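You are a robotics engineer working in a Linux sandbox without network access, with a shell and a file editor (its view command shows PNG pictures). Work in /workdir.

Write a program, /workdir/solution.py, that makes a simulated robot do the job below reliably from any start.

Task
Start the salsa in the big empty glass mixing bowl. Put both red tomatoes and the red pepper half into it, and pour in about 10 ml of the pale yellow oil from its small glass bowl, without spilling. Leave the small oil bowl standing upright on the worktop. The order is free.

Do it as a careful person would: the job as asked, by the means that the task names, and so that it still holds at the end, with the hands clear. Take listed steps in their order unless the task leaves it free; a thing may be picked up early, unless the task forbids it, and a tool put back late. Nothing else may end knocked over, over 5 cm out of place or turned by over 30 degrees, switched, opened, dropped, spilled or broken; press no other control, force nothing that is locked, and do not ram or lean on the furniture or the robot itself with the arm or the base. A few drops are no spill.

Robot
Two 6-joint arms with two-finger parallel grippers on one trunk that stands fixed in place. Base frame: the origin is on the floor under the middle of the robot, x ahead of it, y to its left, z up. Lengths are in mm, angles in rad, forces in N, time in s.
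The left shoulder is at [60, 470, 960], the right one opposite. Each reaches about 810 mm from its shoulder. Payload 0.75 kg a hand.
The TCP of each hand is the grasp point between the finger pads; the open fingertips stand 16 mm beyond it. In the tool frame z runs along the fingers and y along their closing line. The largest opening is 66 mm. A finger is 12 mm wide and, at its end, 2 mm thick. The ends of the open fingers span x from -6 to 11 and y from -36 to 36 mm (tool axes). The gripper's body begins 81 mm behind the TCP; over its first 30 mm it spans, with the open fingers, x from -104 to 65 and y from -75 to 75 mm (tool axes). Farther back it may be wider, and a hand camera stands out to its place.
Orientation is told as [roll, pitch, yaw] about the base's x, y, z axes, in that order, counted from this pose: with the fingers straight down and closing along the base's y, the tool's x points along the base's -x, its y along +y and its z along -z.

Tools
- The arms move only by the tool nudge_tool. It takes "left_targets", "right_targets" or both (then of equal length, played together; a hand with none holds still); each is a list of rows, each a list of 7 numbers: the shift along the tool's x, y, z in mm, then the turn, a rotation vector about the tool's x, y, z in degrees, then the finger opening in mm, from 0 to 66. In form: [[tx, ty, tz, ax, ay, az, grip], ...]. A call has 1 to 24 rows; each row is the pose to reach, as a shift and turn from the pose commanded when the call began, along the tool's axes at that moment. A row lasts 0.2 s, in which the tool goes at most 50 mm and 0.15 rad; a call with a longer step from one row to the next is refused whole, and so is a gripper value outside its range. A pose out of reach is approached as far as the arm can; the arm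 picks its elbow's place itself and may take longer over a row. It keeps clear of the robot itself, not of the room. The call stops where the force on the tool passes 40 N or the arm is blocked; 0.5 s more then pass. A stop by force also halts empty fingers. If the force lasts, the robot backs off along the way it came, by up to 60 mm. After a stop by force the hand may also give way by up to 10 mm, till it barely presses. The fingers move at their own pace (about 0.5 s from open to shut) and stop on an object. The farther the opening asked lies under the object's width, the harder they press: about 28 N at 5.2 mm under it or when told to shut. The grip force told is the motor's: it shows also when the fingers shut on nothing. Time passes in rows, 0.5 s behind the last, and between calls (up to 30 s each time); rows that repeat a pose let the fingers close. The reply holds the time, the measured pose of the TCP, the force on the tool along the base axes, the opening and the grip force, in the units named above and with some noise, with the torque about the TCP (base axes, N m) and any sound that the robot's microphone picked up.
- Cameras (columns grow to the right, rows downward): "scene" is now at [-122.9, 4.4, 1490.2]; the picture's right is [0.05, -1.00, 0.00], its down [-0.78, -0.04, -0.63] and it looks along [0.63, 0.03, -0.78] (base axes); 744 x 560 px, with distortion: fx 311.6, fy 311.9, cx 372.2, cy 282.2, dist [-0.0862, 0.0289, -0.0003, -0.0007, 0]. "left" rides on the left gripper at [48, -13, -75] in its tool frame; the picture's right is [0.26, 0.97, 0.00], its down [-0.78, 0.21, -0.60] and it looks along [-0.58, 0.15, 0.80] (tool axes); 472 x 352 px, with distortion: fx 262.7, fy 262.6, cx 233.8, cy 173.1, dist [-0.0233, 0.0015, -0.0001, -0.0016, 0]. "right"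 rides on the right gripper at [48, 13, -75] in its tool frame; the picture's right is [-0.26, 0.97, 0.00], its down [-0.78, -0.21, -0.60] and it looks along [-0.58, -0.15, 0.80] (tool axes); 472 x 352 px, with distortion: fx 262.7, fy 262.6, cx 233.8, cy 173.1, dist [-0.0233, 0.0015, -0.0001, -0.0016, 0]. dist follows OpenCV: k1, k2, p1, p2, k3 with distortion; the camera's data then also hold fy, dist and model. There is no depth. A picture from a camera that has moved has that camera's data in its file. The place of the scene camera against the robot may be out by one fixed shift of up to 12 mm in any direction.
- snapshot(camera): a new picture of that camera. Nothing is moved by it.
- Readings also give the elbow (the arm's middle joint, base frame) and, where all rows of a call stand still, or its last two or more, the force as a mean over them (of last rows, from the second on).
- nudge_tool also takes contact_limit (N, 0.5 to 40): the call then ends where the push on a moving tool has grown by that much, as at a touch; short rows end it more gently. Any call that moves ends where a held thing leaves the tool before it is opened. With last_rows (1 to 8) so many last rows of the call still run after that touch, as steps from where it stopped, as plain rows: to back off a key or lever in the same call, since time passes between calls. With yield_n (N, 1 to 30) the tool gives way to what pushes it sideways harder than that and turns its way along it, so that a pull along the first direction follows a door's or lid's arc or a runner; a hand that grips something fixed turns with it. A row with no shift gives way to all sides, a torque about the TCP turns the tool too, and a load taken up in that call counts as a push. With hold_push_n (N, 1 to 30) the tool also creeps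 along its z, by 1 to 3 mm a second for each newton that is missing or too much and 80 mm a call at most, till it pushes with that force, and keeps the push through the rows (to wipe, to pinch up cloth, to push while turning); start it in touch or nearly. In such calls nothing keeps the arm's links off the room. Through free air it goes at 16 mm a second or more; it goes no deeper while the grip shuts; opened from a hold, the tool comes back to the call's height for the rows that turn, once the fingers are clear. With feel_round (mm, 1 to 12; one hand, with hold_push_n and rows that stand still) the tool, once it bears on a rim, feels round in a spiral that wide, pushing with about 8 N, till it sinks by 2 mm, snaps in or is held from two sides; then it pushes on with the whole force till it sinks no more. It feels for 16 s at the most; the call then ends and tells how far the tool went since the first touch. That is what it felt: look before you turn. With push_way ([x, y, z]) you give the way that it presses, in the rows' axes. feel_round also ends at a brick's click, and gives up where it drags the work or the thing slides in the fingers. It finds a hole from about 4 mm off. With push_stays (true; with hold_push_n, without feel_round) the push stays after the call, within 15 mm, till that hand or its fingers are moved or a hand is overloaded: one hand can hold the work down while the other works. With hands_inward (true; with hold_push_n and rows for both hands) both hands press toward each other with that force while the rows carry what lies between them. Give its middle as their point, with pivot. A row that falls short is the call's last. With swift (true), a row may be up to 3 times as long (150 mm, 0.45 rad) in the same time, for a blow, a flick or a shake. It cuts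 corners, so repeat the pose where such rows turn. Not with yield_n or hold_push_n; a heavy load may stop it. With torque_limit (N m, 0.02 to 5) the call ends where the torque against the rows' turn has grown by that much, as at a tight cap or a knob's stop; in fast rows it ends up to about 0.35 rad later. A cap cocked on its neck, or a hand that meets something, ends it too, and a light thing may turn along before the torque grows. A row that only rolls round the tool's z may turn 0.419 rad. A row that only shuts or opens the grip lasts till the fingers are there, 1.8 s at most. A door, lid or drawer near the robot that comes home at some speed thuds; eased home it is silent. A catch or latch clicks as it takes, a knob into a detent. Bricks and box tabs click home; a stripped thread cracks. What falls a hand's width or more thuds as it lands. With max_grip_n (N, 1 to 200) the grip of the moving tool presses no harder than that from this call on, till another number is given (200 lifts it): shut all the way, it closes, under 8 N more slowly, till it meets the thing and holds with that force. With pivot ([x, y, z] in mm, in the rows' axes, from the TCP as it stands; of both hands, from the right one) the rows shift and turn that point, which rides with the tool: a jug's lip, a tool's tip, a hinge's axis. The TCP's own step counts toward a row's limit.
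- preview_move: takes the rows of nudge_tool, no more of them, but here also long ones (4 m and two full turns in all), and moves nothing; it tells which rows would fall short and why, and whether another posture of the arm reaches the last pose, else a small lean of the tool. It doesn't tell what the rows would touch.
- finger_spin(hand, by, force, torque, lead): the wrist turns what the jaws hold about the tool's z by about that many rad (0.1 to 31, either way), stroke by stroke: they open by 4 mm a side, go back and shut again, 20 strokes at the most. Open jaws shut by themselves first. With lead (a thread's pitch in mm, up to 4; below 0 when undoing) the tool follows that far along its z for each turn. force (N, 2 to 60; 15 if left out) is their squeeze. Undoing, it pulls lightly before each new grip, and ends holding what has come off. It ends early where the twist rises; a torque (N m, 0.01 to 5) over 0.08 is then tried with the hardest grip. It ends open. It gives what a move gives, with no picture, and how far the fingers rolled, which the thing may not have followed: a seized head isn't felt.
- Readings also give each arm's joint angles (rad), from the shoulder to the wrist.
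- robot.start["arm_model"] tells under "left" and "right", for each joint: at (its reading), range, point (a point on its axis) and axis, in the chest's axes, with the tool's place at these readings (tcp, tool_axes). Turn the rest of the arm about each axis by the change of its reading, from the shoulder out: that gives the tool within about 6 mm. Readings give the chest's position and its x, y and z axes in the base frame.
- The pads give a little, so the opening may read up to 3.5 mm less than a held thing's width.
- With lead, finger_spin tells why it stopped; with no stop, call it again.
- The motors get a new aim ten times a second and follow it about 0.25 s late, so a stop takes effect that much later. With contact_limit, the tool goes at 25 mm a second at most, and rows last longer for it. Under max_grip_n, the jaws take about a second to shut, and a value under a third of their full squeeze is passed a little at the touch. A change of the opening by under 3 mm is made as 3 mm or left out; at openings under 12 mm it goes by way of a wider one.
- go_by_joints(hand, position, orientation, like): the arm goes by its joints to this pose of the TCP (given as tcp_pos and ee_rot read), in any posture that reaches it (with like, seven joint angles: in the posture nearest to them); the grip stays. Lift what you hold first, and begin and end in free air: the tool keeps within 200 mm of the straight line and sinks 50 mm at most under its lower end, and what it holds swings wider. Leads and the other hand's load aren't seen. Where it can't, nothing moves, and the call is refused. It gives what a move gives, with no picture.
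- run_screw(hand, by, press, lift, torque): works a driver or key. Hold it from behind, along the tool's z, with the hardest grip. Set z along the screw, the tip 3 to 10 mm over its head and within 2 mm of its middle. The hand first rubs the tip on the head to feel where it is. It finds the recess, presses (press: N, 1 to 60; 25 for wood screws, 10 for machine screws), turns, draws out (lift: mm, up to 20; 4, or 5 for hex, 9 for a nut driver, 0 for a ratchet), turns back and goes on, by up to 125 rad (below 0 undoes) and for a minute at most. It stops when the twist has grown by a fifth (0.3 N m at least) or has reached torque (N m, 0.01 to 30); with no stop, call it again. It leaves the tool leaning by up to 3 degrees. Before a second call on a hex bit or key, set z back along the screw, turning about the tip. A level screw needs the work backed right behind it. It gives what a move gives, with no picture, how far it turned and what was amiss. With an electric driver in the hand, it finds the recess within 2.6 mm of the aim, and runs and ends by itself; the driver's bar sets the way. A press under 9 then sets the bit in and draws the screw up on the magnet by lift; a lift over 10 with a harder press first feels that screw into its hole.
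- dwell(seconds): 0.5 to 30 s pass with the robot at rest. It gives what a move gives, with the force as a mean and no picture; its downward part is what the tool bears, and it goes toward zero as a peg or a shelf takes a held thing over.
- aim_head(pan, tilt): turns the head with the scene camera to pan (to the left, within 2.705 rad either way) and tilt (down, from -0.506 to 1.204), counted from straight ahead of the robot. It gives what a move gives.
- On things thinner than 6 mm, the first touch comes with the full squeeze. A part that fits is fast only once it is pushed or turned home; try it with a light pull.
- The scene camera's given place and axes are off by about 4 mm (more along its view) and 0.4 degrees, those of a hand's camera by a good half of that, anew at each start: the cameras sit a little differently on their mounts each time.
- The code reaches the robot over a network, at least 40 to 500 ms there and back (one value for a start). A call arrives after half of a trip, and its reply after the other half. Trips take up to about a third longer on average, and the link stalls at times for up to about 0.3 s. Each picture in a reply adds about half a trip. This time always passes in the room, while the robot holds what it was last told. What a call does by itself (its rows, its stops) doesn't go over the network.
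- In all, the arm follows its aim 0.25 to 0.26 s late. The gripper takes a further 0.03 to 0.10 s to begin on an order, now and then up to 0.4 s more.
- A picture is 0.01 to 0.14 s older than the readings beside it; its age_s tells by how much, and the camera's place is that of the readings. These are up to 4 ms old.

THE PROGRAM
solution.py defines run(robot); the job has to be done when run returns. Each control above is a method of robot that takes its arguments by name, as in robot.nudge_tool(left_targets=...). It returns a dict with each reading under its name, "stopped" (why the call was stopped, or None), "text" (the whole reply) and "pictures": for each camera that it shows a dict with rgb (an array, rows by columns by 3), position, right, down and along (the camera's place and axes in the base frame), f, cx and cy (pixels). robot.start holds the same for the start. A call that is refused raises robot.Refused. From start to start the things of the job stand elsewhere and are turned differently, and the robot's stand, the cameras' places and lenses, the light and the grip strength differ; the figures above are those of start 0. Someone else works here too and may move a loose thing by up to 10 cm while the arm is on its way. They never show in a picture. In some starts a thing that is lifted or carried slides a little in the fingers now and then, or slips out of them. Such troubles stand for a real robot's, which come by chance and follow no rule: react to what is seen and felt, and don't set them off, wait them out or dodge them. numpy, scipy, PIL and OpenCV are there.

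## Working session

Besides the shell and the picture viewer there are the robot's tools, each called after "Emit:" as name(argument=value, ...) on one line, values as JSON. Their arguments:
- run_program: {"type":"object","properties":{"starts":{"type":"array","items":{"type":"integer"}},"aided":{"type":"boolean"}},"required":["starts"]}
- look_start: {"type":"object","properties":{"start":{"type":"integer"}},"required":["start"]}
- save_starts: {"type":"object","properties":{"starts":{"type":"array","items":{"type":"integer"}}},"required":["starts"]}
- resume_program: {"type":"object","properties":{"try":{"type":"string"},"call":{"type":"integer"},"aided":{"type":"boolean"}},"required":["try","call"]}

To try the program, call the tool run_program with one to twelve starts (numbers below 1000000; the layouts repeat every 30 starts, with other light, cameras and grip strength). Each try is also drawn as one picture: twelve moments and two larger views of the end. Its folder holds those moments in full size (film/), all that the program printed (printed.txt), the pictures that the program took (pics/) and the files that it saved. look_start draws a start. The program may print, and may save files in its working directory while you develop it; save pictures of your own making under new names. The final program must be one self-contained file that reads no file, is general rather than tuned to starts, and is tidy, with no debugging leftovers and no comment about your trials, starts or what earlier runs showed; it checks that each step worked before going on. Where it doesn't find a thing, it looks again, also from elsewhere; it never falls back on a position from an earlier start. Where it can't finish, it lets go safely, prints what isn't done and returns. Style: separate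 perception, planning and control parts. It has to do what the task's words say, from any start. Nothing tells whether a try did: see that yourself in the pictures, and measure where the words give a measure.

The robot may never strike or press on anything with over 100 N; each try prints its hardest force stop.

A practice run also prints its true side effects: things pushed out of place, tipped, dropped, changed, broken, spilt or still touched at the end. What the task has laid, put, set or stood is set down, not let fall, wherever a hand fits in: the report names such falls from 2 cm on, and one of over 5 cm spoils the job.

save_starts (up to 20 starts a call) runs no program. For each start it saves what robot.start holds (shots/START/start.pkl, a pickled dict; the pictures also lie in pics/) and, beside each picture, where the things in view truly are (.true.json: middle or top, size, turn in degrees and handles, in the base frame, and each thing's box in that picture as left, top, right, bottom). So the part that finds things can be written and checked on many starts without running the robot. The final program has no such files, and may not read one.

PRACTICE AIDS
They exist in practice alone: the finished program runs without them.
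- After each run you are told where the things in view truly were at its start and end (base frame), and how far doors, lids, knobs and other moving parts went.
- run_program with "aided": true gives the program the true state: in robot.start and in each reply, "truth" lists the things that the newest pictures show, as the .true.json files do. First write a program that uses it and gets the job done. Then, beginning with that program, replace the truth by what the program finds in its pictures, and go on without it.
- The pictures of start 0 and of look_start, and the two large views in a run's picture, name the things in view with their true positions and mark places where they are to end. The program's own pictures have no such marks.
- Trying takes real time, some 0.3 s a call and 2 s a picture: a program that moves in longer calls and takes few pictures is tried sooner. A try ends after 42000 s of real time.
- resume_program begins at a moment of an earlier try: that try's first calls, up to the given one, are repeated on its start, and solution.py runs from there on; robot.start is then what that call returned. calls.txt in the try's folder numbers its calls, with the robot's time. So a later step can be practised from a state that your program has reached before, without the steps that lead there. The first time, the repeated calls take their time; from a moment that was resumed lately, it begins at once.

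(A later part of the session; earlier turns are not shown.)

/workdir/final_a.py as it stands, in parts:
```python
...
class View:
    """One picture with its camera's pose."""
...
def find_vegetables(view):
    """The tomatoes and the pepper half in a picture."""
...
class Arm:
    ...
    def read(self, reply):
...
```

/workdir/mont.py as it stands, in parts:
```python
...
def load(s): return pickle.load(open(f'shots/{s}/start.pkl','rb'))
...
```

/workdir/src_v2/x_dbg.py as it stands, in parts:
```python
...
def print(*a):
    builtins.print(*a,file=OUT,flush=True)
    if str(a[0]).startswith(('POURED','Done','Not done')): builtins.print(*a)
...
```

```bash
cd /workdir && cat solution.py | head -420
```

```text
"""Starts a salsa: about 10 ml of oil, two tomatoes and a red pepper half go into the glass mixing bowl.

Perception maps the worktop from the head, finds each hand's true pose in that map, and finds the things.
Planning searches for grasps, pours and releases that an arm can reach and that keep clear of the room.
Control carries them out step by step, checks each step, and after trouble clears the hands and looks anew.
"""

from functools import lru_cache

import cv2
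import numpy as np
from scipy.optimize import least_squares
from scipy.spatial.transform import Rotation

# All lengths are in mm, angles in rad, volumes in ml.
TOP = 900.0                      # height of the worktop
UP = np.array([0.0, 0.0, 1.0])
FINGERS_DOWN = np.diag([-1.0, 1.0, -1.0])
OPEN = 66.0


class Trouble(Exception):
    """A step that cannot be carried on."""


# ---------------------------------------------------------------- geometry

def turn(vector):
    return cv2.Rodrigues(np.asarray(vector, float))[0]


def turn_of(matrix):
    return Rotation.from_matrix(matrix).as_rotvec()


def norm(v):
    return np.linalg.norm(v, axis=-1)


def unit(v):
    return v / norm(v)[..., None]


def heading(angle):
    angle = np.asarray(angle, float)
    return np.stack([np.cos(angle), np.sin(angle), np.zeros_like(angle)], -1)


def bearing(v):
    return float(np.arctan2(v[1], v[0]))


def at_height(point, z):
    return np.array([point[0], point[1], z], float)


def tool_axes(azimuth, lean, spin=0.0):
    """Fingers leaning from straight down toward the azimuth, spun about themselves."""
    return turn(UP * azimuth) @ turn([0, -lean, 0]) @ FINGERS_DOWN @ turn(UP * spin)


class Pose:
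    """A place p and axes R (as columns)."""

    def __init__(self, p, R):
        self.p, self.R = np.array(p, float), np.array(R, float)

    def __matmul__(self, other):
        return Pose(self.outer(other.p), self.R @ other.R)

    def inverse(self):
        return Pose(-self.R.T @ self.p, self.R.T)

    def outer(self, points):
        return np.asarray(points, float) @ self.R.T + self.p

    def inner(self, points):
        return (np.asarray(points, float) - self.p) @ self.R

    def shifted(self, shift):
        return Pose(self.p + shift, self.R)

    def gap(self, other):
        return norm(other.p - self.p), norm(turn_of(other.R @ self.R.T))

    def toward(self, other, share):
        return Pose(self.p + share * (other.p - self.p), turn(share * turn_of(other.R @ self.R.T)) @ self.R)


class Chain:
    """The kinematics of one arm, from the robot's own arm model."""

    def __init__(self, model, chest):
        self.used = [i for i, axis in enumerate(model["axis"]) if any(axis)]
        self.axes = unit(np.array(model["axis"], float)[self.used]) @ chest.R.T
        self.points = chest.outer(np.array(model["point"], float)[self.used])
        self.zero = np.array(model["at"], float)[self.used]
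        self.limits = np.array(model["range"], float)[self.used]
        tool_turn = Rotation.from_matrix(np.array(model["tool_axes"], float).T).as_matrix()
        self.tool = chest @ Pose(model["tcp"], tool_turn)
        self.shoulder = self.points[1]
        self.reach = norm(self.points[2] - self.points[1]) + norm(self.points[4] - self.points[2])
        self.wrist = self.tool.inner(self.points[4])

    def forward(self, q):
        """The tool's pose, and each joint's axis and point."""
        R, t, axes, points = np.eye(3), np.zeros(3), [], []
        for axis, point, angle in zip(self.axes, self.points, q - self.zero):
            axes.append(R @ axis)
            points.append(R @ point + t)
            step = turn(axis * angle)
            t, R = t + R @ (point - step @ point), R @ step
        return Pose(t, R) @ self.tool, np.array(axes), np.array(points)

    def allows(self, q, margin=0.03):
        return bool(np.all(q > self.limits[:, 0] + margin) and np.all(q < self.limits[:, 1] - margin))

    def inverse(self, pose, q):
        """The joint angles near q for this pose, or None."""
        q = np.array(q, float)
        for _ in range(40):
            now, axes, points = self.forward(q)
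            miss = np.r_[pose.p - now.p, 200 * turn_of(pose.R @ now.R.T)]
            if norm(miss) < 0.05:
                return q
            J = np.vstack([np.cross(axes, now.p - points).T, 200 * axes.T])
            step = np.linalg.solve(J.T @ J + 4 * np.eye(6), J.T @ miss)
            q = q + step * min(1.0, 0.4 / np.abs(step).max())
        return None

    def posture(self, pose):
        """The joint angles for this pose with the elbow up and the wrist bent down, or None."""
        q = np.array([bearing(pose.outer(self.wrist) - self.shoulder) * np.sign(self.axes[0, 2]), 0.3, 1.3, 0, 1.3, 0])
        now, axes, _ = self.forward(q)
        q[5] = np.arctan2(axes[5] @ np.cross(now.R[:, 0], pose.R[:, 0]), now.R[:, 0] @ pose.R[:, 0])
        q = self.inverse(pose, q)
        return None if q is None else (q + np.pi) % (2 * np.pi) - np.pi


# ---------------------------------------------------------------- perception: pictures

def blur(image, sigma):
    return cv2.GaussianBlur(image, (0, 0), sigma)


def masked_blur(image, mask, sigma):
    mask = mask.astype(np.float32)
    return blur(image * mask, sigma) / (blur(mask, sigma) + 1e-4)


def plane_grid(low, high, step, z):
    x, y = np.meshgrid(np.arange(low[0], high[0], step), np.arange(low[1], high[1], step), indexing="ij")
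    return np.stack([x, y, np.full(x.shape, float(z))], -1)


def peak_offset(before, at, after):
    bend = before - 2 * at + after
    return 0.5 * (before - after) / bend if bend < 0 else 0.0


class View:
    """One picture with its camera's pose."""

    def __init__(self, picture):
        self.rgb = picture["rgb"].astype(np.float32)
        # Greenness against the axis from lamp light to daylight: oil is above the worktop's value, red far below.
        self.tint = np.log(self.rgb + 8) @ np.float32([-0.6, 1.0, -0.4])
        self.grey = np.log(self.rgb.mean(2) + 8)
        axes = np.column_stack([picture["right"], picture["down"], picture["along"]])
        self.pose = Pose(picture["position"], Rotation.from_matrix(axes).as_matrix())
        self.f = float(picture["f"])
        self.K = np.array([[self.f, 0, picture["cx"]], [0, picture.get("fy", self.f), picture["cy"]], [0, 0, 1]])
        self.dist = np.array(picture.get("dist", np.zeros(5)), float)
        smooth = blur(self.rgb.max(2), 2)
        lit = smooth > 0.42 * np.percentile(smooth, 85)
        self.free = cv2.erode(lit.astype(np.uint8), np.ones((5, 5), np.uint8)).astype(np.float32)

    def project(self, points):
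        c = self.pose.inner(points)
        x, y = (np.clip(c[..., i] / np.maximum(c[..., 2], 1e-6), -2, 2) for i in (0, 1))
        k1, k2, p1, p2, k3 = self.dist
        r2 = x * x + y * y
        gain = 1 + r2 * (k1 + r2 * (k2 + r2 * k3))
        u = x * gain + 2 * p1 * x * y + p2 * (r2 + 2 * x * x)
        v = y * gain + 2 * p2 * x * y + p1 * (r2 + 2 * y * y)
        return np.stack([self.K[0, 0] * u + self.K[0, 2], self.K[1, 1] * v + self.K[1, 2]], -1)

    def rays(self, pixels):
        pixels = np.asarray(pixels, float)
        flat = cv2.undistortPointsIter(pixels.reshape(-1, 1, 2), self.K, self.dist, None, None, (3, 30, 1e-9))
        flat = flat.reshape(pixels.shape)
        return unit(np.concatenate([flat, np.ones_like(flat[..., :1])], -1) @ self.pose.R.T)

    def on_plane(self, pixels, z):
        rays = self.rays(pixels)
        return self.pose.p + rays * (z - self.pose.p[2]) / np.minimum(rays[..., 2:], -1e-6)

    def sample(self, image, points, method=cv2.INTER_LINEAR):
        """The image's values at a two-dimensional array of points; 0 outside the picture."""
        pixels = self.project(points).astype(np.float32)
        return cv2.remap(image, pixels[..., 0], pixels[..., 1], method, borderMode=cv2.BORDER_CONSTANT)

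    def shows(self, points):
        """Which points lie in the picture and not behind the robot's dark parts."""
        return self.sample(self.free, points) > 0.99


class Worktop:
    """A map of the worktop's speckle, in which a hand's camera finds its true pose."""

    STEP, HALF = 1.5, 16

    def __init__(self, view):
        self.points = plane_grid((120, -850), (1150, 850), self.STEP, TOP)
        self.known = view.shows(self.points)
        self.grain = self.grain_of(view.sample(view.grey, self.points, cv2.INTER_CUBIC), self.known, 0.5)

    @staticmethod
    def grain_of(grey, mask, fine):
        band = masked_blur(grey, mask, fine) - masked_blur(grey, mask, 3)
        band /= np.sqrt(masked_blur(band * band, mask, 9) + 1e-5)
        return (np.clip(band, -2.5, 2.5) * mask).astype(np.float32)

    def matches(self, view, search, avoid):
        """Pairs of points: where the view's pose puts a patch of speckle, and where the map has it."""
        height = view.pose.p[2] - TOP
        far = 2.4 * height + 60
        middle = (view.pose.p[:2] - self.points[0, 0, :2]) / self.STEP
        i0, j0 = np.maximum(middle - far / self.STEP, 0).astype(int)
        i1, j1 = np.maximum(middle + far / self.STEP, 0).astype(int)
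        points, grain = self.points[i0:i1, j0:j1], self.grain[i0:i1, j0:j1]
        half, edge = self.HALF, self.HALF + search
        if min(grain.shape) <= 2 * edge:
            return np.zeros((0, 3)), np.zeros((0, 3))
        rays = points - view.pose.p
        mask = view.shows(points) & (norm(rays) < far) & self.known[i0:i1, j0:j1]
        for centre, radius in avoid:
            mask &= norm(np.cross(unit(rays), centre - view.pose.p)) > radius
        grey = blur(view.grey, max(0.5, 0.5 * self.STEP * view.f / height))
        seen = self.grain_of(view.sample(grey, points), mask, 1.0)
        filled = cv2.boxFilter(mask.astype(np.float32), -1, (2 * half + 1,) * 2)
        stride = int(np.clip(np.sqrt(mask.sum() / 300), 6, 30))
        here, there = [], []
        for i in range(edge, seen.shape[0] - edge, stride):
            for j in range(edge, seen.shape[1] - edge, stride):
                if filled[i, j] < 0.7:
                    continue
                fit = cv2.matchTemplate(grain[i - edge:i + edge + 1, j - edge:j + edge + 1],
                                        seen[i - half:i + half + 1, j - half:j + half + 1], cv2.TM_CCORR_NORMED)
                a, b = np.unravel_index(fit.argmax(), fit.shape)
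                if 0 < min(a, b) and max(a, b) < 2 * search and fit[a, b] > (0.3 if search > 10 else 0.45):
                    shift = [a + peak_offset(*fit[a - 1:a + 2, b]) - search,
                             b + peak_offset(*fit[a, b - 1:b + 2]) - search, 0]
                    here.append(points[i, j])
                    there.append(points[i, j] + self.STEP * np.array(shift))
        return np.reshape(here, (-1, 3)), np.reshape(there, (-1, 3))

    def locate(self, view, rough, avoid=()):
        """Corrects the view's pose. Returns the correction's covariance, or None with the pose unchanged."""
        given = view.pose
        for search, tolerance in ([(36, 3.5)] if rough else []) + [(7, 1.5), (3, 1.0)]:
            here, there = self.matches(view, search, avoid)
            good = cv2.findHomography(here[:, :2], there[:, :2], cv2.RANSAC, tolerance)[1] if len(here) > 15 else None
            if good is None or good.sum() < 15:
                view.pose = given
                return None
            good = good.ravel() > 0
            rays, there = view.pose.inner(here[good]), there[good]

            def misses(x):
                p, world = given.p + x[:3], rays @ (turn(x[3:]) @ given.R).T
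                hits = p + world * (TOP - p[2]) / world[:, 2:]
                return np.r_[(hits - there)[:, :2].ravel() / 0.5, x[:3] / 20, x[3:] / 0.1]

            fit = least_squares(misses, np.zeros(6), loss="soft_l1", x_scale=[1, 1, 1, 0.005, 0.005, 0.005])
            view.pose = Pose(given.p + fit.x[:3], turn(fit.x[3:]) @ given.R)
        return 12 * np.linalg.inv(fit.jac.T @ fit.jac)


def fingertips(view, camera_on_tool, mirror):
    """Pairs of an open fingertip's place on the tool and the pixel at which the picture shows it."""
    outlines = np.array([[(14.9, -42, -10.5), (8.2, -33.2, 16), (-0.7, -33.2, 16), (-12.6, -37, -6)],
                         [(14.5, 42, -8.9), (8.7, 33.4, 16), (-1.1, 33, 16), (-11.8, 37, -24.1)]]) * [1, mirror, 1]
    half, search = 28, 16
    dark = np.clip((np.log(0.5 * np.percentile(view.rgb.mean(2), 85) + 8) - view.grey) / 0.5 + 0.5, 0, 1)
    pairs = []
    for outline in outlines:
        tip = outline[1:3].mean(0)
        pixels = view.project(view.pose.outer(camera_on_tool.inner(np.vstack([outline, tip]))))
        u, v = np.round(pixels[4]).astype(int)
        shape = np.zeros((8 * (2 * half + 1),) * 2, np.float32)
        cv2.fillPoly(shape, [np.round((pixels[:4] - (u, v) + half + 0.5) * 8 - 0.5).astype(np.int32)], 1.0)
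        shape = cv2.resize(shape, None, fx=1 / 8, fy=1 / 8, interpolation=cv2.INTER_AREA)
        window = cv2.getRectSubPix(dark.astype(np.float32), (2 * (half + search) + 1,) * 2, (float(u), float(v)))
        fit = cv2.matchTemplate(window, shape, cv2.TM_CCOEFF_NORMED)
        a, b = np.unravel_index(fit.argmax(), fit.shape)
        if fit[a, b] > 0.85 and 0 < min(a, b) and max(a, b) < 2 * search:
            shift = [b + peak_offset(*fit[a, b - 1:b + 2]) - search, a + peak_offset(*fit[a - 1:a + 2, b]) - search]
            pairs.append((tip, pixels[4] + shift))
    return pairs


class Calibration:
    """A Kalman filter for the gap between an arm's readings and its pose on the worktop's map.

    Its state: six joint offsets, the map's shift, turn and scale, and the shift and turn of the camera on its mount.
    """

    SPREAD = np.r_[0.02, 0.01, 0.01, 0.05, 0.05, 0.03, [10.0] * 3, [0.007] * 3, 0.015, 1.6, 1.6, 3.0, [0.004] * 3]
    DRIFT = np.r_[[0.001] * 6, [0.8] * 3, [0.0] * 10]
    NOISE = np.r_[[0.4] * 3, [0.0015] * 3]
    MIDDLE = np.array([450.0, 0.0, TOP])

    def __init__(self, chain, mount):
        self.chain, self.mount = chain, mount
        self.x, self.cov, self.count = np.zeros(19), np.diag(self.SPREAD ** 2), 0

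    def on_map(self, pose):
        R = turn(self.x[9:12])
        return Pose(self.MIDDLE + self.x[6:9] + self.scale() * R @ (pose.p - self.MIDDLE), R @ pose.R)

    def tool(self, q):
        return self.on_map(self.chain.forward(q + self.x[:6])[0])

    def shoulder(self):
        return self.on_map(Pose(self.chain.shoulder, np.eye(3))).p

    def scale(self):
        return 1 + self.x[12]

    def reach(self):
        return self.chain.reach * self.scale()

    def joints(self, pose, q=None):
        """The readings (near q, if given) at which the tool truly has this pose, or None."""
        R = turn(self.x[9:12]).T
        plain = Pose(self.MIDDLE + R @ (pose.p - self.MIDDLE - self.x[6:9]) / self.scale(), R @ pose.R)
        q = self.chain.posture(plain) if q is None else self.chain.inverse(plain, q + self.x[:6])
        return None if q is None else q - self.x[:6]

    def camera_on_tool(self):
        return self.mount @ Pose(self.x[13:16], turn(self.x[16:19]))

    def camera(self, q):
        return self.tool(q) @ self.camera_on_tool()

    def learn(self, q, seen, seen_cov):
        expected = self.camera(q)
        _, axes, points = self.chain.forward(q + self.x[:6])
        lever, none = expected.p - self.MIDDLE, np.zeros((3, 3))
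        H = np.block([[np.cross(axes, expected.p - points).T, np.eye(3), np.cross(np.eye(3), lever).T,
                       lever[:, None], expected.R, none],
                      [axes.T, none, np.eye(3), np.zeros((3, 1)), none, expected.R]])
        miss = np.r_[seen.p - expected.p, turn_of(seen.R @ expected.R.T)]
        self.cov = self.cov + np.diag(self.DRIFT ** 2)
        self.update(H, miss, seen_cov + np.diag(self.NOISE ** 2))
        self.count += 1

    def learn_fingertip(self, view, tip, pixel):
        def shown(x):
            return view.project(view.pose.outer((self.mount @ Pose(x[:3], turn(x[3:]))).inner(tip)))

        H, expected = np.zeros((2, 19)), shown(self.x[13:])
        H[:, 13:] = np.column_stack([(shown(self.x[13:] + step) - expected) / 1e-4 for step in 1e-4 * np.eye(6)])
        self.update(H, pixel - expected, np.eye(2) * 1.2 ** 2)

    def update(self, H, miss, noise):
        gain = self.cov @ H.T @ np.linalg.inv(H @ self.cov @ H.T + noise)
        self.x, self.cov = self.x + gain @ miss, (np.eye(19) - gain @ H) @ self.cov


# ---------------------------------------------------------------- perception: the things of the job

ZONE = np.array([[200.0, -540.0], [830.0, 480.0]])     # the part of the worktop that the hands can reach
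MOVED = 130.0                                          # how far a thing may have been moved between two looks
TOMATO_RADIUS = 23.5
PEPPER_HEIGHT = 29.0
BIG_RIM, BIG_HEIGHT = 102.0, 98.0
SMALL_RIM, SMALL_HEIGHT = 39.5, 38.0


def in_zone(point):
    return bool(np.all(point[:2] > ZONE[0]) and np.all(point[:2] < ZONE[1]))


def in_sight(view, centre):
    return view.shows(centre + 42 * heading(np.arange(16)[None] * np.pi / 8)).mean() > 0.8


def disc_kernel(inner, outer, step):
    n = int(outer / step) + 1
    x, y = np.mgrid[-n:n + 1, -n:n + 1] * step
    return x, y, ((np.hypot(x, y) >= inner) & (np.hypot(x, y) <= outer)).astype(np.float32)


def disc(radius):
    return cv2.getStructuringElement(cv2.MORPH_ELLIPSE, (2 * radius + 1,) * 2)


def facing(view, point):
    """A frame at the point whose z runs along the camera's line of sight."""
    sight = unit(point - view.pose.p)
    across = unit(np.cross(sight, view.pose.R[:, 1]))
    return Pose(point, np.column_stack([across, np.cross(sight, across), sight]))


def convolve(image, kernel):
    return cv2.filter2D(image.astype(np.float32), -1, kernel, borderType=cv2.BORDER_CONSTANT)


def fit_circle(points, centre, radius, scale):
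    fit = least_squares(lambda x: norm(points[:, :2] - x[:2]) - x[2], [centre[0], centre[1], radius],
                        loss="cauchy", f_scale=scale)
    return at_height(fit.x, centre[2]), fit.x[2], np.abs(fit.fun)


def find_mixing_bowl(views, last=None):
    """The middle of the big bowl's foot, from the edges round its rim; or None. Where it was last is favoured."""
    step = 2.0
    points = plane_grid(ZONE[0] - BIG_RIM, ZONE[1] + BIG_RIM, step, TOP + BIG_HEIGHT)
```

```bash
cd /workdir && cat > endm.py <<'E'
import cv2,glob,numpy as np,sys
def tile(ims,cols,out):
    H=max(i.shape[0] for i in ims); W=max(i.shape[1] for i in ims)
    ims=[cv2.copyMakeBorder(i,0,H-i.shape[0],0,W-i.shape[1],0) for i in ims]
    while len(ims)%cols: ims.append(np.zeros_like(ims[0]))
    cv2.imwrite(out,np.vstack([np.hstack(ims[i:i+cols]) for i in range(0,len(ims),cols)]))
for run,out in (('083','v/end83.png'),('084','v/end84.png')):
    ims=[]
    for r in sorted(glob.glob(f'runs/{run}_*'),key=lambda s:int(s.split('start')[1])):
        f=sorted(glob.glob(r+'/pics/*_scene.png'))[-1]
        im=cv2.imread(f)[60:440,90:660].copy()
        cv2.putText(im,r.split('_')[1]+' '+f.split('/')[-1],(4,16),0,.5,(0,255,0),1)
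        ims.append(im)
    tile(ims,3,out)
E
python3 endm.py; sed -n 1250,1610p solution.py
```

```text
        self.holds, self.grip = None, opening
        self.play([self.aim] * 3)

    def look(self, worktop):
        """A new picture of this hand's camera, with its true pose."""
        view = View(self.robot.snapshot(camera=self.side)["pictures"][self.side])
        read = view.pose @ self.calibration.mount.inverse()
        q = self.chain.inverse(read, self.q)
        if q is not None and np.abs(q - self.q).max() < 0.03:
            self.q = q
        if self.width > OPEN - 1 and self.fingertips_seen < 6:
            for tip, pixel in fingertips(view, self.calibration.camera_on_tool(), self.mirror):
                self.calibration.learn_fingertip(view, tip, pixel)
                self.fingertips_seen += 1
        view.pose = self.calibration.camera(self.q)
        cov = worktop.locate(view, self.calibration.count < 2, [(self.pose.p, 30)] if self.holds else [])
        view.located = cov is not None
        if view.located:
            self.calibration.learn(self.q, view.pose, cov)
            view.pose = self.calibration.camera(self.q)
        return view


# ---------------------------------------------------------------- control: the job

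OIL_WANTED = 10.0
GENTLE_GRIP, PINCH_GRIP = 4.5, 25.0
SLANTS = [(0, 0), (0, 0), (0.25, 0), (-0.2, 0.15), (0, -0.25), (0, 0.25)]


def planned(plan, what):
    if plan is None:
        raise Trouble(f"no way was found to {what}")
    return plan


class Job:
    def __init__(self, robot):
        self.robot = robot
        self.arms = [Arm(robot, "right"), Arm(robot, "left")]
        self.survey = None
        self.oil_arm, self.oil_radii, self.close_radii, self.oil_standing = None, [], [], True
        self.tipped, self.extra_tilt = False, 0.0
        self.put_in, self.attempts, self.red_area, self.contents = 0, [], 0.0, np.zeros((0, 3))

    # ------------------------------------------------------------ looking

    def park(self):
        for arm in self.arms:
            arm.park()

    def room(self, without=None):
        lumps = [(thing.centre, 25, TOP + 46) if thing.kind == "tomato" else (thing.centre, 36, TOP + 31)
                 for thing in self.survey.vegetables]
        if self.survey.oil is not None:
            lumps.append((self.survey.oil, 43, TOP + SMALL_HEIGHT))
        room = Room(self.survey.bowl, lumps)
        return room if without is None else room.without(without)

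    def nearest_first(self, point):
        return sorted(self.arms, key=lambda arm: norm(point - arm.chain.shoulder))

    def look_at(self, arm, target, slant=(0, 0)):
        """An empty hand's picture of the target from above, taken into the survey."""
        arm.withdraw()
        arm.grip = OPEN
        room = None if self.survey.bowl is None else self.room()
        arm.travel(planned(arm.planner.viewpoint(room, target, slant), "look at a spot"))
        view = arm.look(self.survey.worktop)
        self.survey.update(view)
        return view

    def search(self, found):
        """Looks from the head, then from each hand all over the worktop, until found() is true."""
        self.park()
        for _ in range(2):
            self.survey.update()
            if found():
                return True
        for arm in self.arms:
            for x, y in ((350, 350), (560, 350), (520, 130), (350, 110)):
                self.look_at(arm, np.array([x, -y * arm.mirror, TOP]))
                if found():
                    self.park()
                    return True
            arm.park()
        return False

    def get_bearings(self):
        """Maps the worktop and looks for the mixing bowl. Tells whether it was found."""
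        self.park()
        self.survey = Survey(self.robot)
        for arm in self.arms:
            arm.look(self.survey.worktop)
        return self.search(lambda: self.survey.bowl is not None)

    # ------------------------------------------------------------ carrying

    def enter_bowl(self, arm, plan):
        """Takes the load along the way in of plan(), and plans anew if the mixing bowl is moved. Returns the plan."""
        for _ in range(5):
            bowl, chosen = self.survey.bowl, plan()
            arm.travel(chosen.way_in[0])
            arm.look(self.survey.worktop)
            if not self.survey.update(holding=arm.holds) or norm(self.survey.bowl - bowl) > 7:
                continue
            arm.descend(*chosen.way_in[1:], step=10, swing=0.03, within=2.5)
            self.survey.update(holding=arm.holds)
            if norm(self.survey.bowl - bowl) <= 7:
                return chosen
            arm.withdraw()
        raise Trouble("the mixing bowl was not seen standing still")

    def put_down(self, arm):
        """Sets what the hand holds back on the worktop, and takes the hand away."""
        arm.withdraw()
        name, grasp = arm.holds, arm.grasp
        grasp = arm.planner.put_back(self.room(without=grasp.place()), grasp) or grasp
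        arm.travel(grasp.way_out[2])
        arm.look(self.survey.worktop)
        arm.descend(grasp.way_out[1], step=12, within=2)
        arm.descend(grasp.pose, step=3)
        arm.let_go(grasp.opening)
        if name == "oil bowl":
            self.survey.oil = at_height(grasp.place(), TOP + 15)
        arm.way_back = grasp.way_in[::-1]
        arm.withdraw()

    # ------------------------------------------------------------ the oil

    def oil_in_bowl(self, gauging):
        return oil_volume(self.oil_radii[gauging] / self.oil_arm.calibration.scale())

    def oil_poured(self):
        return self.oil_in_bowl(0) - self.oil_in_bowl(-1) if self.oil_radii else 0.0

    def gauge_oil(self, arm):
        """Measures the oil in the standing small bowl, and returns the bowl's foot."""
        readings = []
        for slant in SLANTS:
            view = self.look_at(arm, self.survey.oil, slant)
            result = measure_oil(view, self.survey.oil, arm.calibration.scale())
            if result and view.located:
                foot = result[0]
                self.survey.oil = foot + 15 * UP
                readings = [reading for reading in readings if norm(reading[0] - foot) < 4]
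                if unit(view.pose.p - foot)[2] > 0.88:
                    readings.append(result)
            if sum(share > 0.8 for _, _, share in readings) >= 2:
                break
        if not readings:
            if not self.oil_radii:
                self.survey.not_oil.append(self.survey.oil)
                self.survey.oil = None
            raise Trouble("the oil could not be measured")
        feet, radii, shares = zip(*readings)
        self.oil_radii.append(np.average(radii, weights=np.array(shares) ** 8))
        self.oil_standing = True
        return feet[-1]

    def pouring_tilt(self):
        radius = np.mean(self.oil_radii[:1] + self.close_radii[:2]) / self.oil_arm.calibration.scale()
        return pouring_tilt(oil_volume(radius) - OIL_WANTED) + self.extra_tilt

    def pinch_oil_bowl(self, arm, foot):
        """Takes the small bowl by its wall, and returns its pose on the tool."""
        grasp = planned(arm.planner.pinch(self.room(without=foot), foot, self.pouring_tilt()), "take the oil bowl")
        arm.grip = grasp.opening
        arm.travel(grasp.way_in[0])
        for pose, step, within, allowed in zip(grasp.way_in[1:], (16, 8), (2, 1.2), (4, 3)):
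            arm.descend(pose, step=step, within=within)
            result = measure_oil(arm.look(self.survey.worktop), foot, arm.calibration.scale(), self.oil_radii[-1])
            if result is None or norm(result[0] - foot) > allowed:
                raise Trouble("the oil bowl is no longer where it was")
            if len(self.oil_radii) == 1:
                self.close_radii.append(result[1])
        arm.take("oil bowl", grasp, PINCH_GRIP, 1, 9)
        held = arm.pose.inverse() @ Pose(foot, np.eye(3))
        arm.grasp = Grasp(grasp.way_in[:2] + [arm.pose], grasp.way_out, grasp.opening, held.outer(SMALL_BOWL_SHAPE))
        arm.way_back, self.oil_standing = grasp.way_out, False
        arm.go(grasp.way_out[1], step=6, swing=0.02)
        arm.withdraw()
        return held

    def tip_oil_bowl(self, arm, held):
        """Carries the held bowl over the mixing bowl, tilts it till it keeps what it should, and rights it again."""
        pour = self.enter_bowl(arm, lambda: planned(
            arm.planner.pour(self.room(without=self.survey.oil), arm.pose, held, self.pouring_tilt()), "pour"))
        try:
            arm.follow(pour.tipping(self.pouring_tilt()))
        except Blocked:
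            arm.go(pour.pose(Pour.READY), step=10, swing=0.08)
            raise
        self.tipped = True

    def pour_oil(self):
        """One round of gauging and pouring. Tells whether enough oil is in."""
        if self.survey.oil is None and not self.search(lambda: self.survey.oil is not None):
            raise Trouble("the oil bowl was not found")
        arm = self.oil_arm = self.nearest_first(self.survey.oil)[0]
        foot = self.gauge_oil(arm)
        if self.oil_poured() > OIL_WANTED - 2:
            return True
        if self.tipped:
            self.tipped, self.extra_tilt = False, self.extra_tilt + 0.011 * min(OIL_WANTED - 2 - self.oil_poured(), 4)
        self.tip_oil_bowl(arm, self.pinch_oil_bowl(arm, foot))
        self.put_down(arm)
        return False

    # ------------------------------------------------------------ the vegetables

    def look_into_bowl(self):
        """Counts what has newly come into the mixing bowl, and notes where its contents lie."""
        arm, other = self.nearest_first(self.survey.bowl)
        other.park()
        area, self.contents = bowl_contents(self.look_at(arm, self.survey.bowl + 29 * UP), self.survey.bowl)
        self.put_in += area > self.red_area + 500
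        self.red_area = max(self.red_area, area)

    def turn_in_line(self, thing):
        """Tomatoes go first and near things before far ones; what has failed twice waits for the others."""
        failures = sum(norm(thing.centre - place) < 40 for place in self.attempts)
        return failures // 2, thing.kind != "tomato", thing.centre[0]

    def choose_arms(self, thing):
        """The arm that takes the thing, and the one that can lay it low into the mixing bowl."""
        room, routes = self.room(without=thing.centre), []
        for taker in self.nearest_first(thing.centre):
            grasp = taker.planner.grasp_vegetable(room, thing)
            others = [arm for arm in self.arms if arm is not taker and thing.kind == "tomato"]
            for layer in [taker] + others if grasp else []:
                release = layer.planner.release(room, room.bowl + self.contents, grasp.shape, OPEN)
                if release and release.fall < 20 and layer is taker:
                    return taker, layer
                if release:
                    routes.append((release.fall + 12 * (layer is not taker), taker, layer))
        return planned(min(routes, key=lambda route: route[0], default=None), f"move the {thing.kind}")[1:]

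    def take_vegetable(self, arm, thing):
        for slant in SLANTS[1:4]:
            view = self.look_at(arm, thing.centre, slant)
            near = [other for other in find_vegetables(view) if norm(other.centre - thing.centre) < 25]
            if near and view.located:
                break
        else:
            raise Trouble(f"the {thing.kind} is no longer where it was")
        thing = near[0]
        grasp = planned(arm.planner.grasp_vegetable(self.room(without=thing.centre), thing), f"take the {thing.kind}")
        arm.travel(grasp.way_in[0])
        arm.descend(grasp.way_in[1], step=16, within=2)
        grasp = grasp.shifted(self.offset(arm, thing.kind, grasp.pose.outer(grasp.shape), 8))
        arm.descend(grasp.pose, step=8, within=1.5)
        self.offset(arm, thing.kind, grasp.pose.outer(grasp.shape), 9)
        arm.take(thing.kind, grasp, GENTLE_GRIP, 25, OPEN - 1)
        self.survey.vegetables = [other for other in self.survey.vegetables if norm(other.centre - thing.centre) > 35]
        arm.way_back = grasp.way_out
        arm.withdraw()

    def offset(self, arm, kind, points, allowed):
        """How far the hand's camera sees a vegetable from the points at which it is expected."""
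        shift = vegetable_shift(arm.look(self.survey.worktop), points)
        if shift is None or norm(shift) > allowed:
            raise Trouble(f"the {kind} is no longer where it was")
        return shift

    def hand_over(self, giver, taker):
        """Passes a tomato to the hand that reaches better into the mixing bowl."""
        ball = giver.grasp.shape.mean(0)
        offer, take = planned(giver.planner.meeting(taker.planner, self.survey.bowl, ball), "pass the tomato on")
        grasp = planned(taker.planner.free_place(self.room()), "lay the tomato aside if need be")
        giver.travel(offer)
        giver.look(self.survey.worktop)
        giver.go(offer, within=2)
        taker.travel(take.shifted(-70 * take.R[:, 2]))
        taker.look(self.survey.worktop)
        taker.descend(take.shifted(-45 * take.R[:, 2]), step=12, within=2)
        giver.read(taker.reply)
        tomato = giver.pose.outer(giver.grasp.shape)
        tomato += self.offset(taker, "tomato", tomato, 14)
        taker.descend(take.shifted(tomato.mean(0) - take.outer(BALL)), step=8, within=1.5)
        self.offset(taker, "tomato", tomato, 8)
        taker.take("tomato", grasp, GENTLE_GRIP, 35, 56)
        taker.way_back, giver.way_back = [], [offer, offer.shifted(-70 * offer.R[:, 2])]
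        giver.let_go(OPEN)
        giver.park()

    def lay_in_bowl(self, arm):
        opening = min(OPEN, round(arm.width) + 14)
        release = self.enter_bowl(arm, lambda: planned(
            arm.planner.release(self.room(), self.survey.bowl + self.contents, arm.grasp.shape, opening),
            "reach into the bowl"))
        arm.descend(release.pose, step=6)
        arm.let_go(opening)
        arm.withdraw()

    def add_vegetable(self):
        """One round of looking and moving a vegetable. Tells whether none is left outside the bowl."""
        if self.attempts:
            self.look_into_bowl()
        if not self.search(lambda: self.survey.vegetables or self.put_in >= 3) or not self.survey.vegetables:
            return True
        thing = min(self.survey.vegetables, key=self.turn_in_line)
        self.attempts.append(thing.centre)
        taker, layer = self.choose_arms(thing)
        self.take_vegetable(taker, thing)
        if layer is not taker:
            self.hand_over(taker, layer)
        self.lay_in_bowl(layer)
        return False

    # ------------------------------------------------------------ the whole

    def clear_hands(self):
        """Sets down whatever is held, takes both hands out of the way and looks again."""
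        for arm in sorted(self.arms, key=lambda arm: arm.holds is not None):
            for _ in range(4):
                try:
                    if arm.holds:
                        self.put_down(arm)
                    arm.park()
                    break
                except (Trouble, self.robot.Refused):
                    arm.way_back = [arm.pose, arm.planner.raised(arm.pose, hand_shape(OPEN, arm.mirror))]
        if self.survey:
            self.survey.update()

    def repeat(self, step, rounds):
        """Repeats a step until it reports success. After trouble the hands are cleared, and it looks anew."""
        for _ in range(rounds):
            try:
                if step():
                    return True
            except (Trouble, self.robot.Refused) as trouble:
                print(f"Trying again: {trouble}.")
                self.clear_hands()
            if any(arm.holds for arm in self.arms):
                break
        return False

    def left_to_do(self):
        left = [f"the {arm.holds} could not be set down" for arm in self.arms if arm.holds]
        left += [f"a {thing.kind} lies outside the bowl" for thing in self.survey.vegetables]
        if self.put_in + len(self.survey.vegetables) < 3:
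            left.append(f"only {self.put_in} of the three vegetables were seen to go in")
        if not self.oil_standing:
            left.append("the oil bowl was not seen standing again, so the oil that went in is not known")
        elif abs(self.oil_poured() - OIL_WANTED) > 3:
            left.append(f"{self.oil_poured():.0f} ml of oil went in instead of {OIL_WANTED:.0f}")
        return left


def run(robot):
    job = Job(robot)
    if not job.repeat(job.get_bearings, 2):
        print("Not done: the mixing bowl was not found.")
        return
    job.repeat(job.pour_oil, 7)
    job.repeat(job.add_vegetable, 10)
    job.clear_hands()
    left = job.left_to_do()
    print("Not done: " + "; ".join(left) + "." if left else f"Done, with {job.oil_poured():.1f} ml of oil.")
```

View /workdir/v/end83.png

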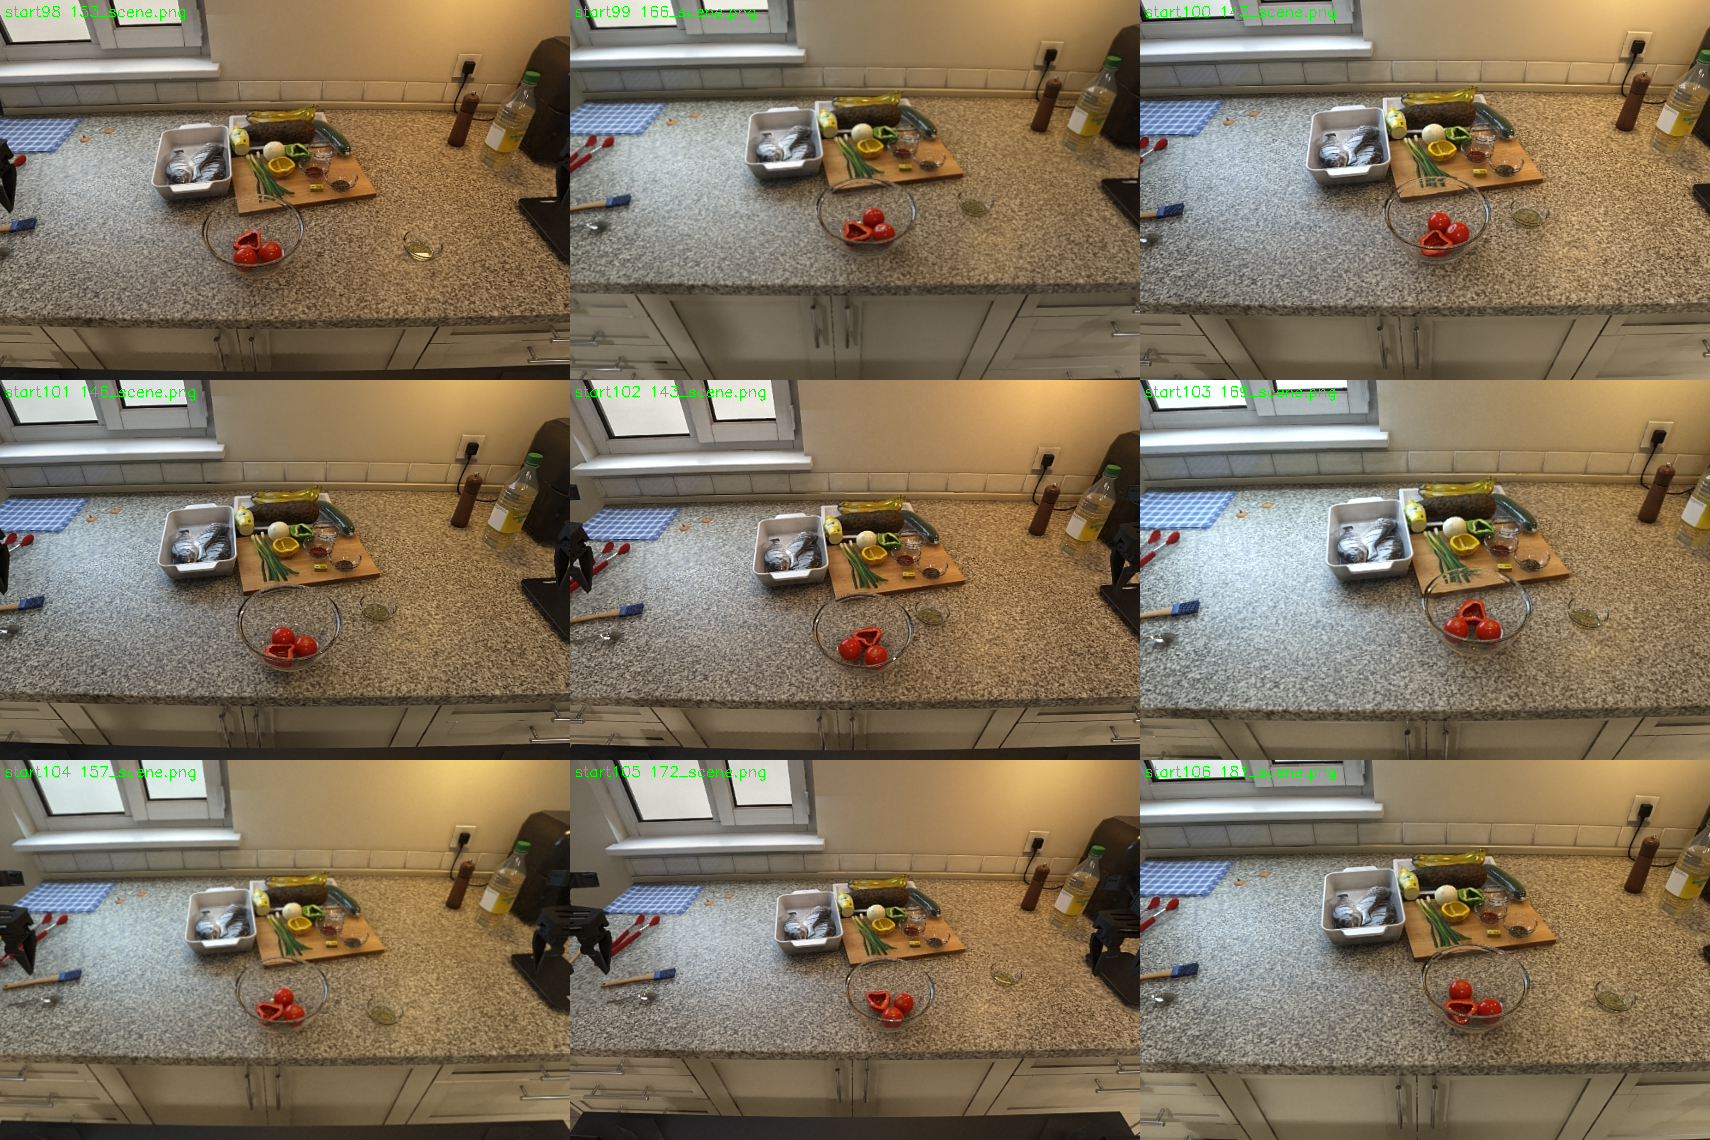

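View /workdir/v/end84.png

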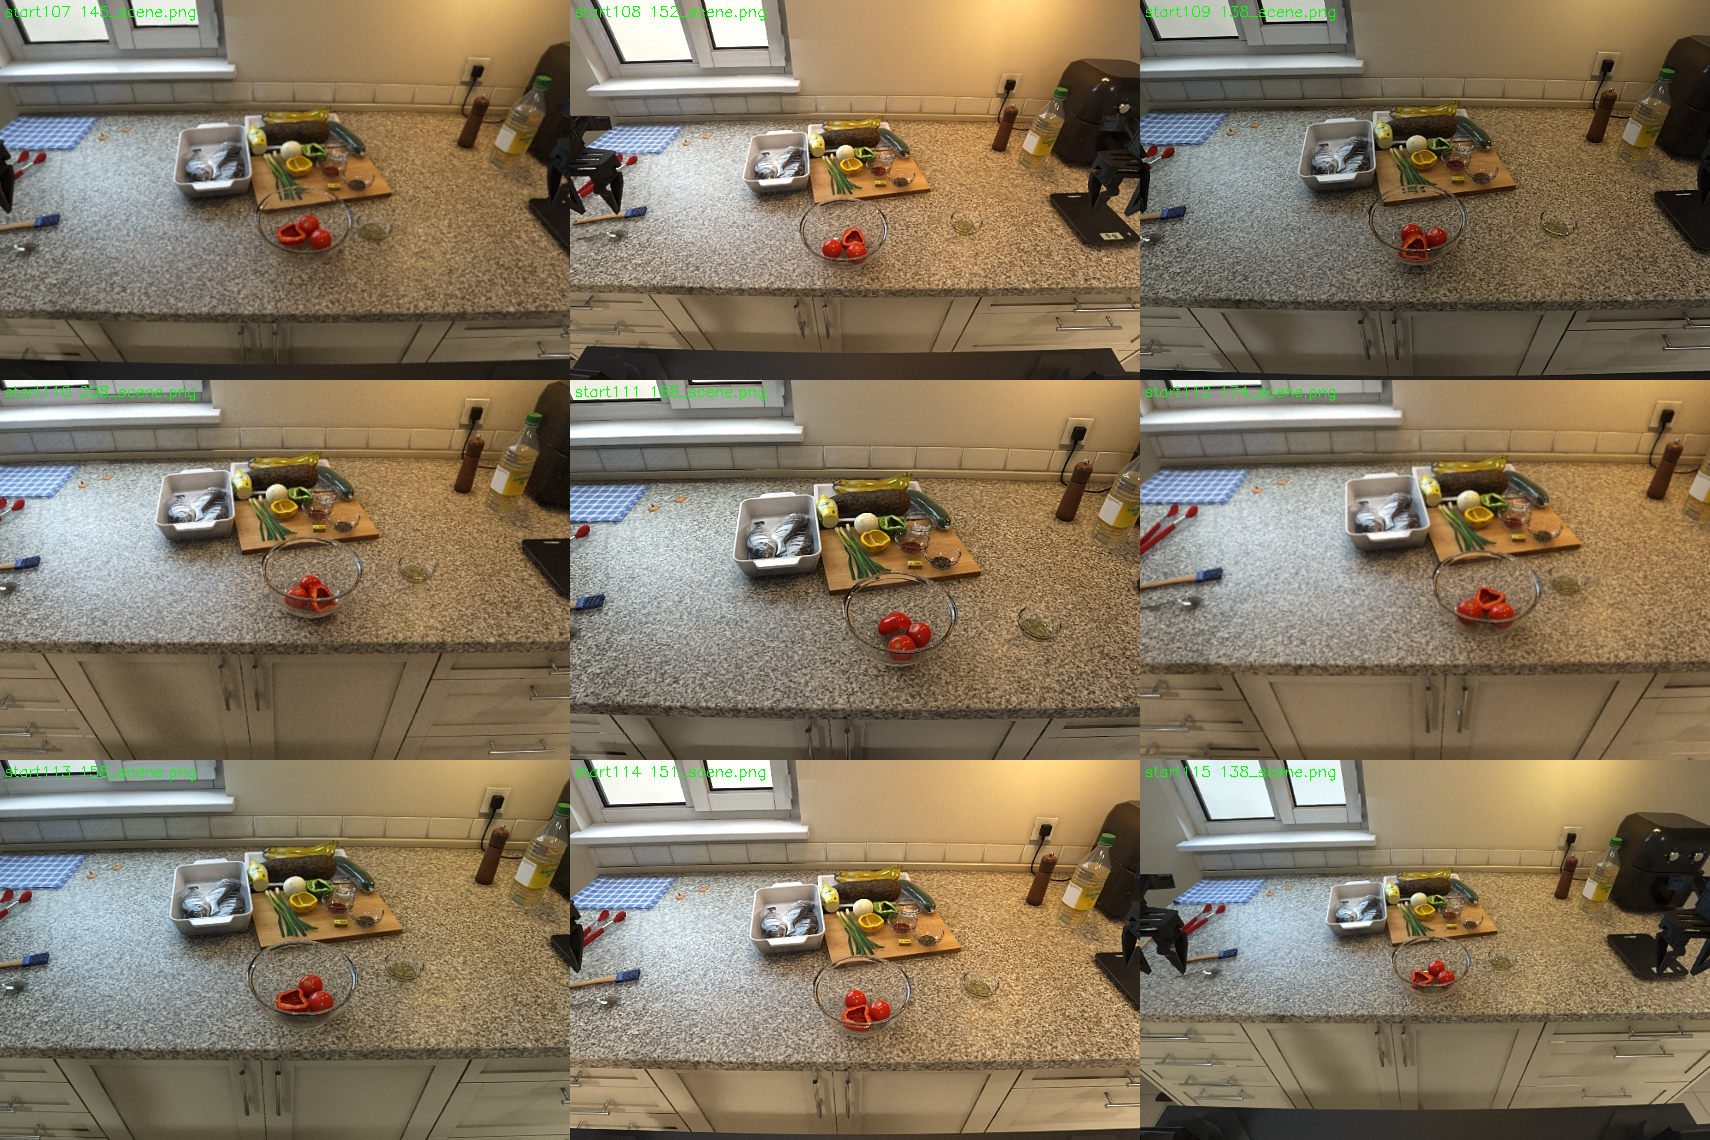

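```bash
cd /workdir && cat > relook.py <<'E'
import glob,json
for f in sorted(glob.glob('/workdir/src/[a-d]_*.py')): exec(open(f).read())
def view(f):
    j=json.load(open(f[:-4]+'.json')); j['rgb']=cv2.imread(f)[:,:,::-1]
    return View(j)
rows=[]
for r in ('082_start88','082_start97','084_start110','084_start114'):
    print(r); last=None; ims=[]; prev=None
    for f in sorted(glob.glob(f'runs/{r}/pics/*_scene.png')):
        v=view(f)
        ps=[t.centre for t in find_vegetables(v) if t.kind!='tomato']
        print('  ',f.split('/')[-1],[np.round(p[:2]).tolist() for p in ps])
E
python3 relook.py 2>&1 | head -150
```

```text
082_start88
   000_scene.png [[323.0, -314.0]]
   002_scene.png [[324.0, -315.0]]
   005_scene.png [[324.0, -315.0]]
   008_scene.png [[324.0, -315.0]]
   011_scene.png [[324.0, -315.0]]
   027_scene.png [[324.0, -315.0]]
   031_scene.png [[324.0, -315.0]]
   047_scene.png [[324.0, -315.0]]
   050_scene.png [[324.0, -315.0]]
   052_scene.png [[324.0, -315.0]]
   055_scene.png [[324.0, -315.0]]
   069_scene.png [[324.0, -315.0]]
   072_scene.png [[324.0, -315.0]]
   081_scene.png [[324.0, -315.0]]
   083_scene.png [[324.0, -315.0]]
   086_scene.png [[324.0, -315.0]]
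   102_scene.png [[324.0, -315.0]]
   104_scene.png [[324.0, -315.0]]
   112_scene.png [[324.0, -315.0]]
   114_scene.png [[324.0, -315.0]]
   117_scene.png [[324.0, -315.0]]
   123_scene.png [[365.0, -236.0]]
   126_scene.png [[366.0, -237.0]]
   128_scene.png [[365.0, -236.0]]
   131_scene.png [[365.0, -236.0]]
   143_scene.png [[436.0, -64.0]]
   145_scene.png [[414.0, -26.0]]
   153_scene.png [[394.0, -49.0]]
   155_scene.png [[394.0, -49.0]]
   156_scene.png [[394.0, -49.0]]
082_start97
   000_scene.png [[432.0, -115.0], [494.0, 311.0]]
   002_scene.png [[433.0, -116.0], [493.0, 311.0]]
   005_scene.png [[433.0, -116.0], [493.0, 311.0]]
   008_scene.png [[433.0, -116.0], [493.0, 311.0]]
   011_scene.png [[433.0, -116.0], [493.0, 311.0]]
   028_scene.png [[434.0, -116.0], [493.0, 311.0]]
   032_scene.png [[433.0, -116.0], [493.0, 311.0]]
   050_scene.png [[433.0, -116.0], [493.0, 311.0]]
   053_scene.png [[433.0, -116.0], [493.0, 311.0]]
   055_scene.png [[433.0, -116.0], [493.0, 311.0]]
   058_scene.png [[433.0, -116.0]]
   077_scene.png []
   079_scene.png [[493.0, 311.0]]
   088_scene.png []
   090_scene.png [[493.0, 311.0]]
   093_scene.png [[493.0, 311.0]]
   096_scene.png [[415.0, 115.0], [493.0, 311.0]]
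   099_scene.png []
   101_scene.png []
   104_scene.png []
   106_scene.png [[415.0, 115.0]]
   109_scene.png [[493.0, 311.0]]
   124_scene.png []
   126_scene.png []
   133_scene.png []
   135_scene.png [[397.0, 96.0]]
   138_scene.png [[396.0, 95.0]]
   152_scene.png [[479.0, 120.0]]
   155_scene.png [[398.0, 93.0]]
   161_scene.png [[403.0, 102.0]]
   163_scene.png [[403.0, 100.0]]
   164_scene.png [[402.0, 99.0]]
084_start110
   000_scene.png [[495.0, -314.0]]
   002_scene.png [[493.0, -312.0]]
   005_scene.png [[494.0, -312.0]]
   008_scene.png [[494.0, -312.0]]
   011_scene.png [[494.0, -312.0]]
   034_scene.png [[494.0, -312.0]]
   038_scene.png [[494.0, -312.0]]
   060_scene.png [[494.0, -312.0]]
   063_scene.png [[494.0, -312.0]]
   065_scene.png [[494.0, -313.0]]
   068_scene.png [[494.0, -313.0]]
   103_scene.png [[494.0, -313.0]]
   105_scene.png [[494.0, -312.0]]
   112_scene.png [[494.0, -313.0]]
   114_scene.png [[493.0, -313.0]]
   117_scene.png [[494.0, -313.0]]
   153_scene.png [[494.0, -312.0], [690.0, -111.0]]
   155_scene.png [[494.0, -312.0]]
   161_scene.png [[494.0, -312.0]]
   163_scene.png [[494.0, -313.0]]
   166_scene.png [[494.0, -312.0]]
   172_scene.png [[525.0, -218.0]]
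   175_scene.png [[525.0, -218.0]]
   177_scene.png [[525.0, -218.0]]
   180_scene.png [[526.0, -218.0]]
   196_scene.png [[581.0, -85.0]]
   199_scene.png [[562.0, -72.0]]
   205_scene.png [[551.0, -62.0]]
   207_scene.png [[551.0, -62.0]]
   208_scene.png [[552.0, -62.0]]
084_start114
   000_scene.png [[358.0, -261.0]]
   003_scene.png [[358.0, -261.0]]
   006_scene.png [[358.0, -261.0]]
   009_scene.png [[358.0, -261.0]]
   012_scene.png [[358.0, -261.0]]
   031_scene.png [[358.0, -261.0]]
   033_scene.png [[358.0, -261.0]]
   049_scene.png [[358.0, -262.0]]
   052_scene.png [[358.0, -262.0]]
   054_scene.png [[358.0, -261.0]]
   057_scene.png [[358.0, -261.0]]
   070_scene.png [[358.0, -261.0]]
   072_scene.png [[358.0, -261.0]]
   081_scene.png [[358.0, -261.0]]
   083_scene.png [[358.0, -261.0]]
   086_scene.png [[358.0, -261.0]]
   099_scene.png [[358.0, -261.0]]
   101_scene.png [[358.0, -261.0]]
   109_scene.png [[358.0, -261.0]]
   111_scene.png [[358.0, -261.0], [423.0, -31.0]]
   114_scene.png [[358.0, -261.0], [423.0, -31.0]]
   121_scene.png [[395.0, -314.0], [423.0, -31.0]]
   124_scene.png [[395.0, -314.0], [423.0, -31.0]]
   126_scene.png [[395.0, -314.0], [423.0, -31.0]]
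   129_scene.png [[395.0, -314.0], [423.0, -31.0]]
   140_scene.png []
   142_scene.png [[419.0, -24.0]]
   148_scene.png [[415.0, -24.0]]
   150_scene.png [[416.0, -24.0]]
   151_scene.png [[416.0, -24.0]]
```

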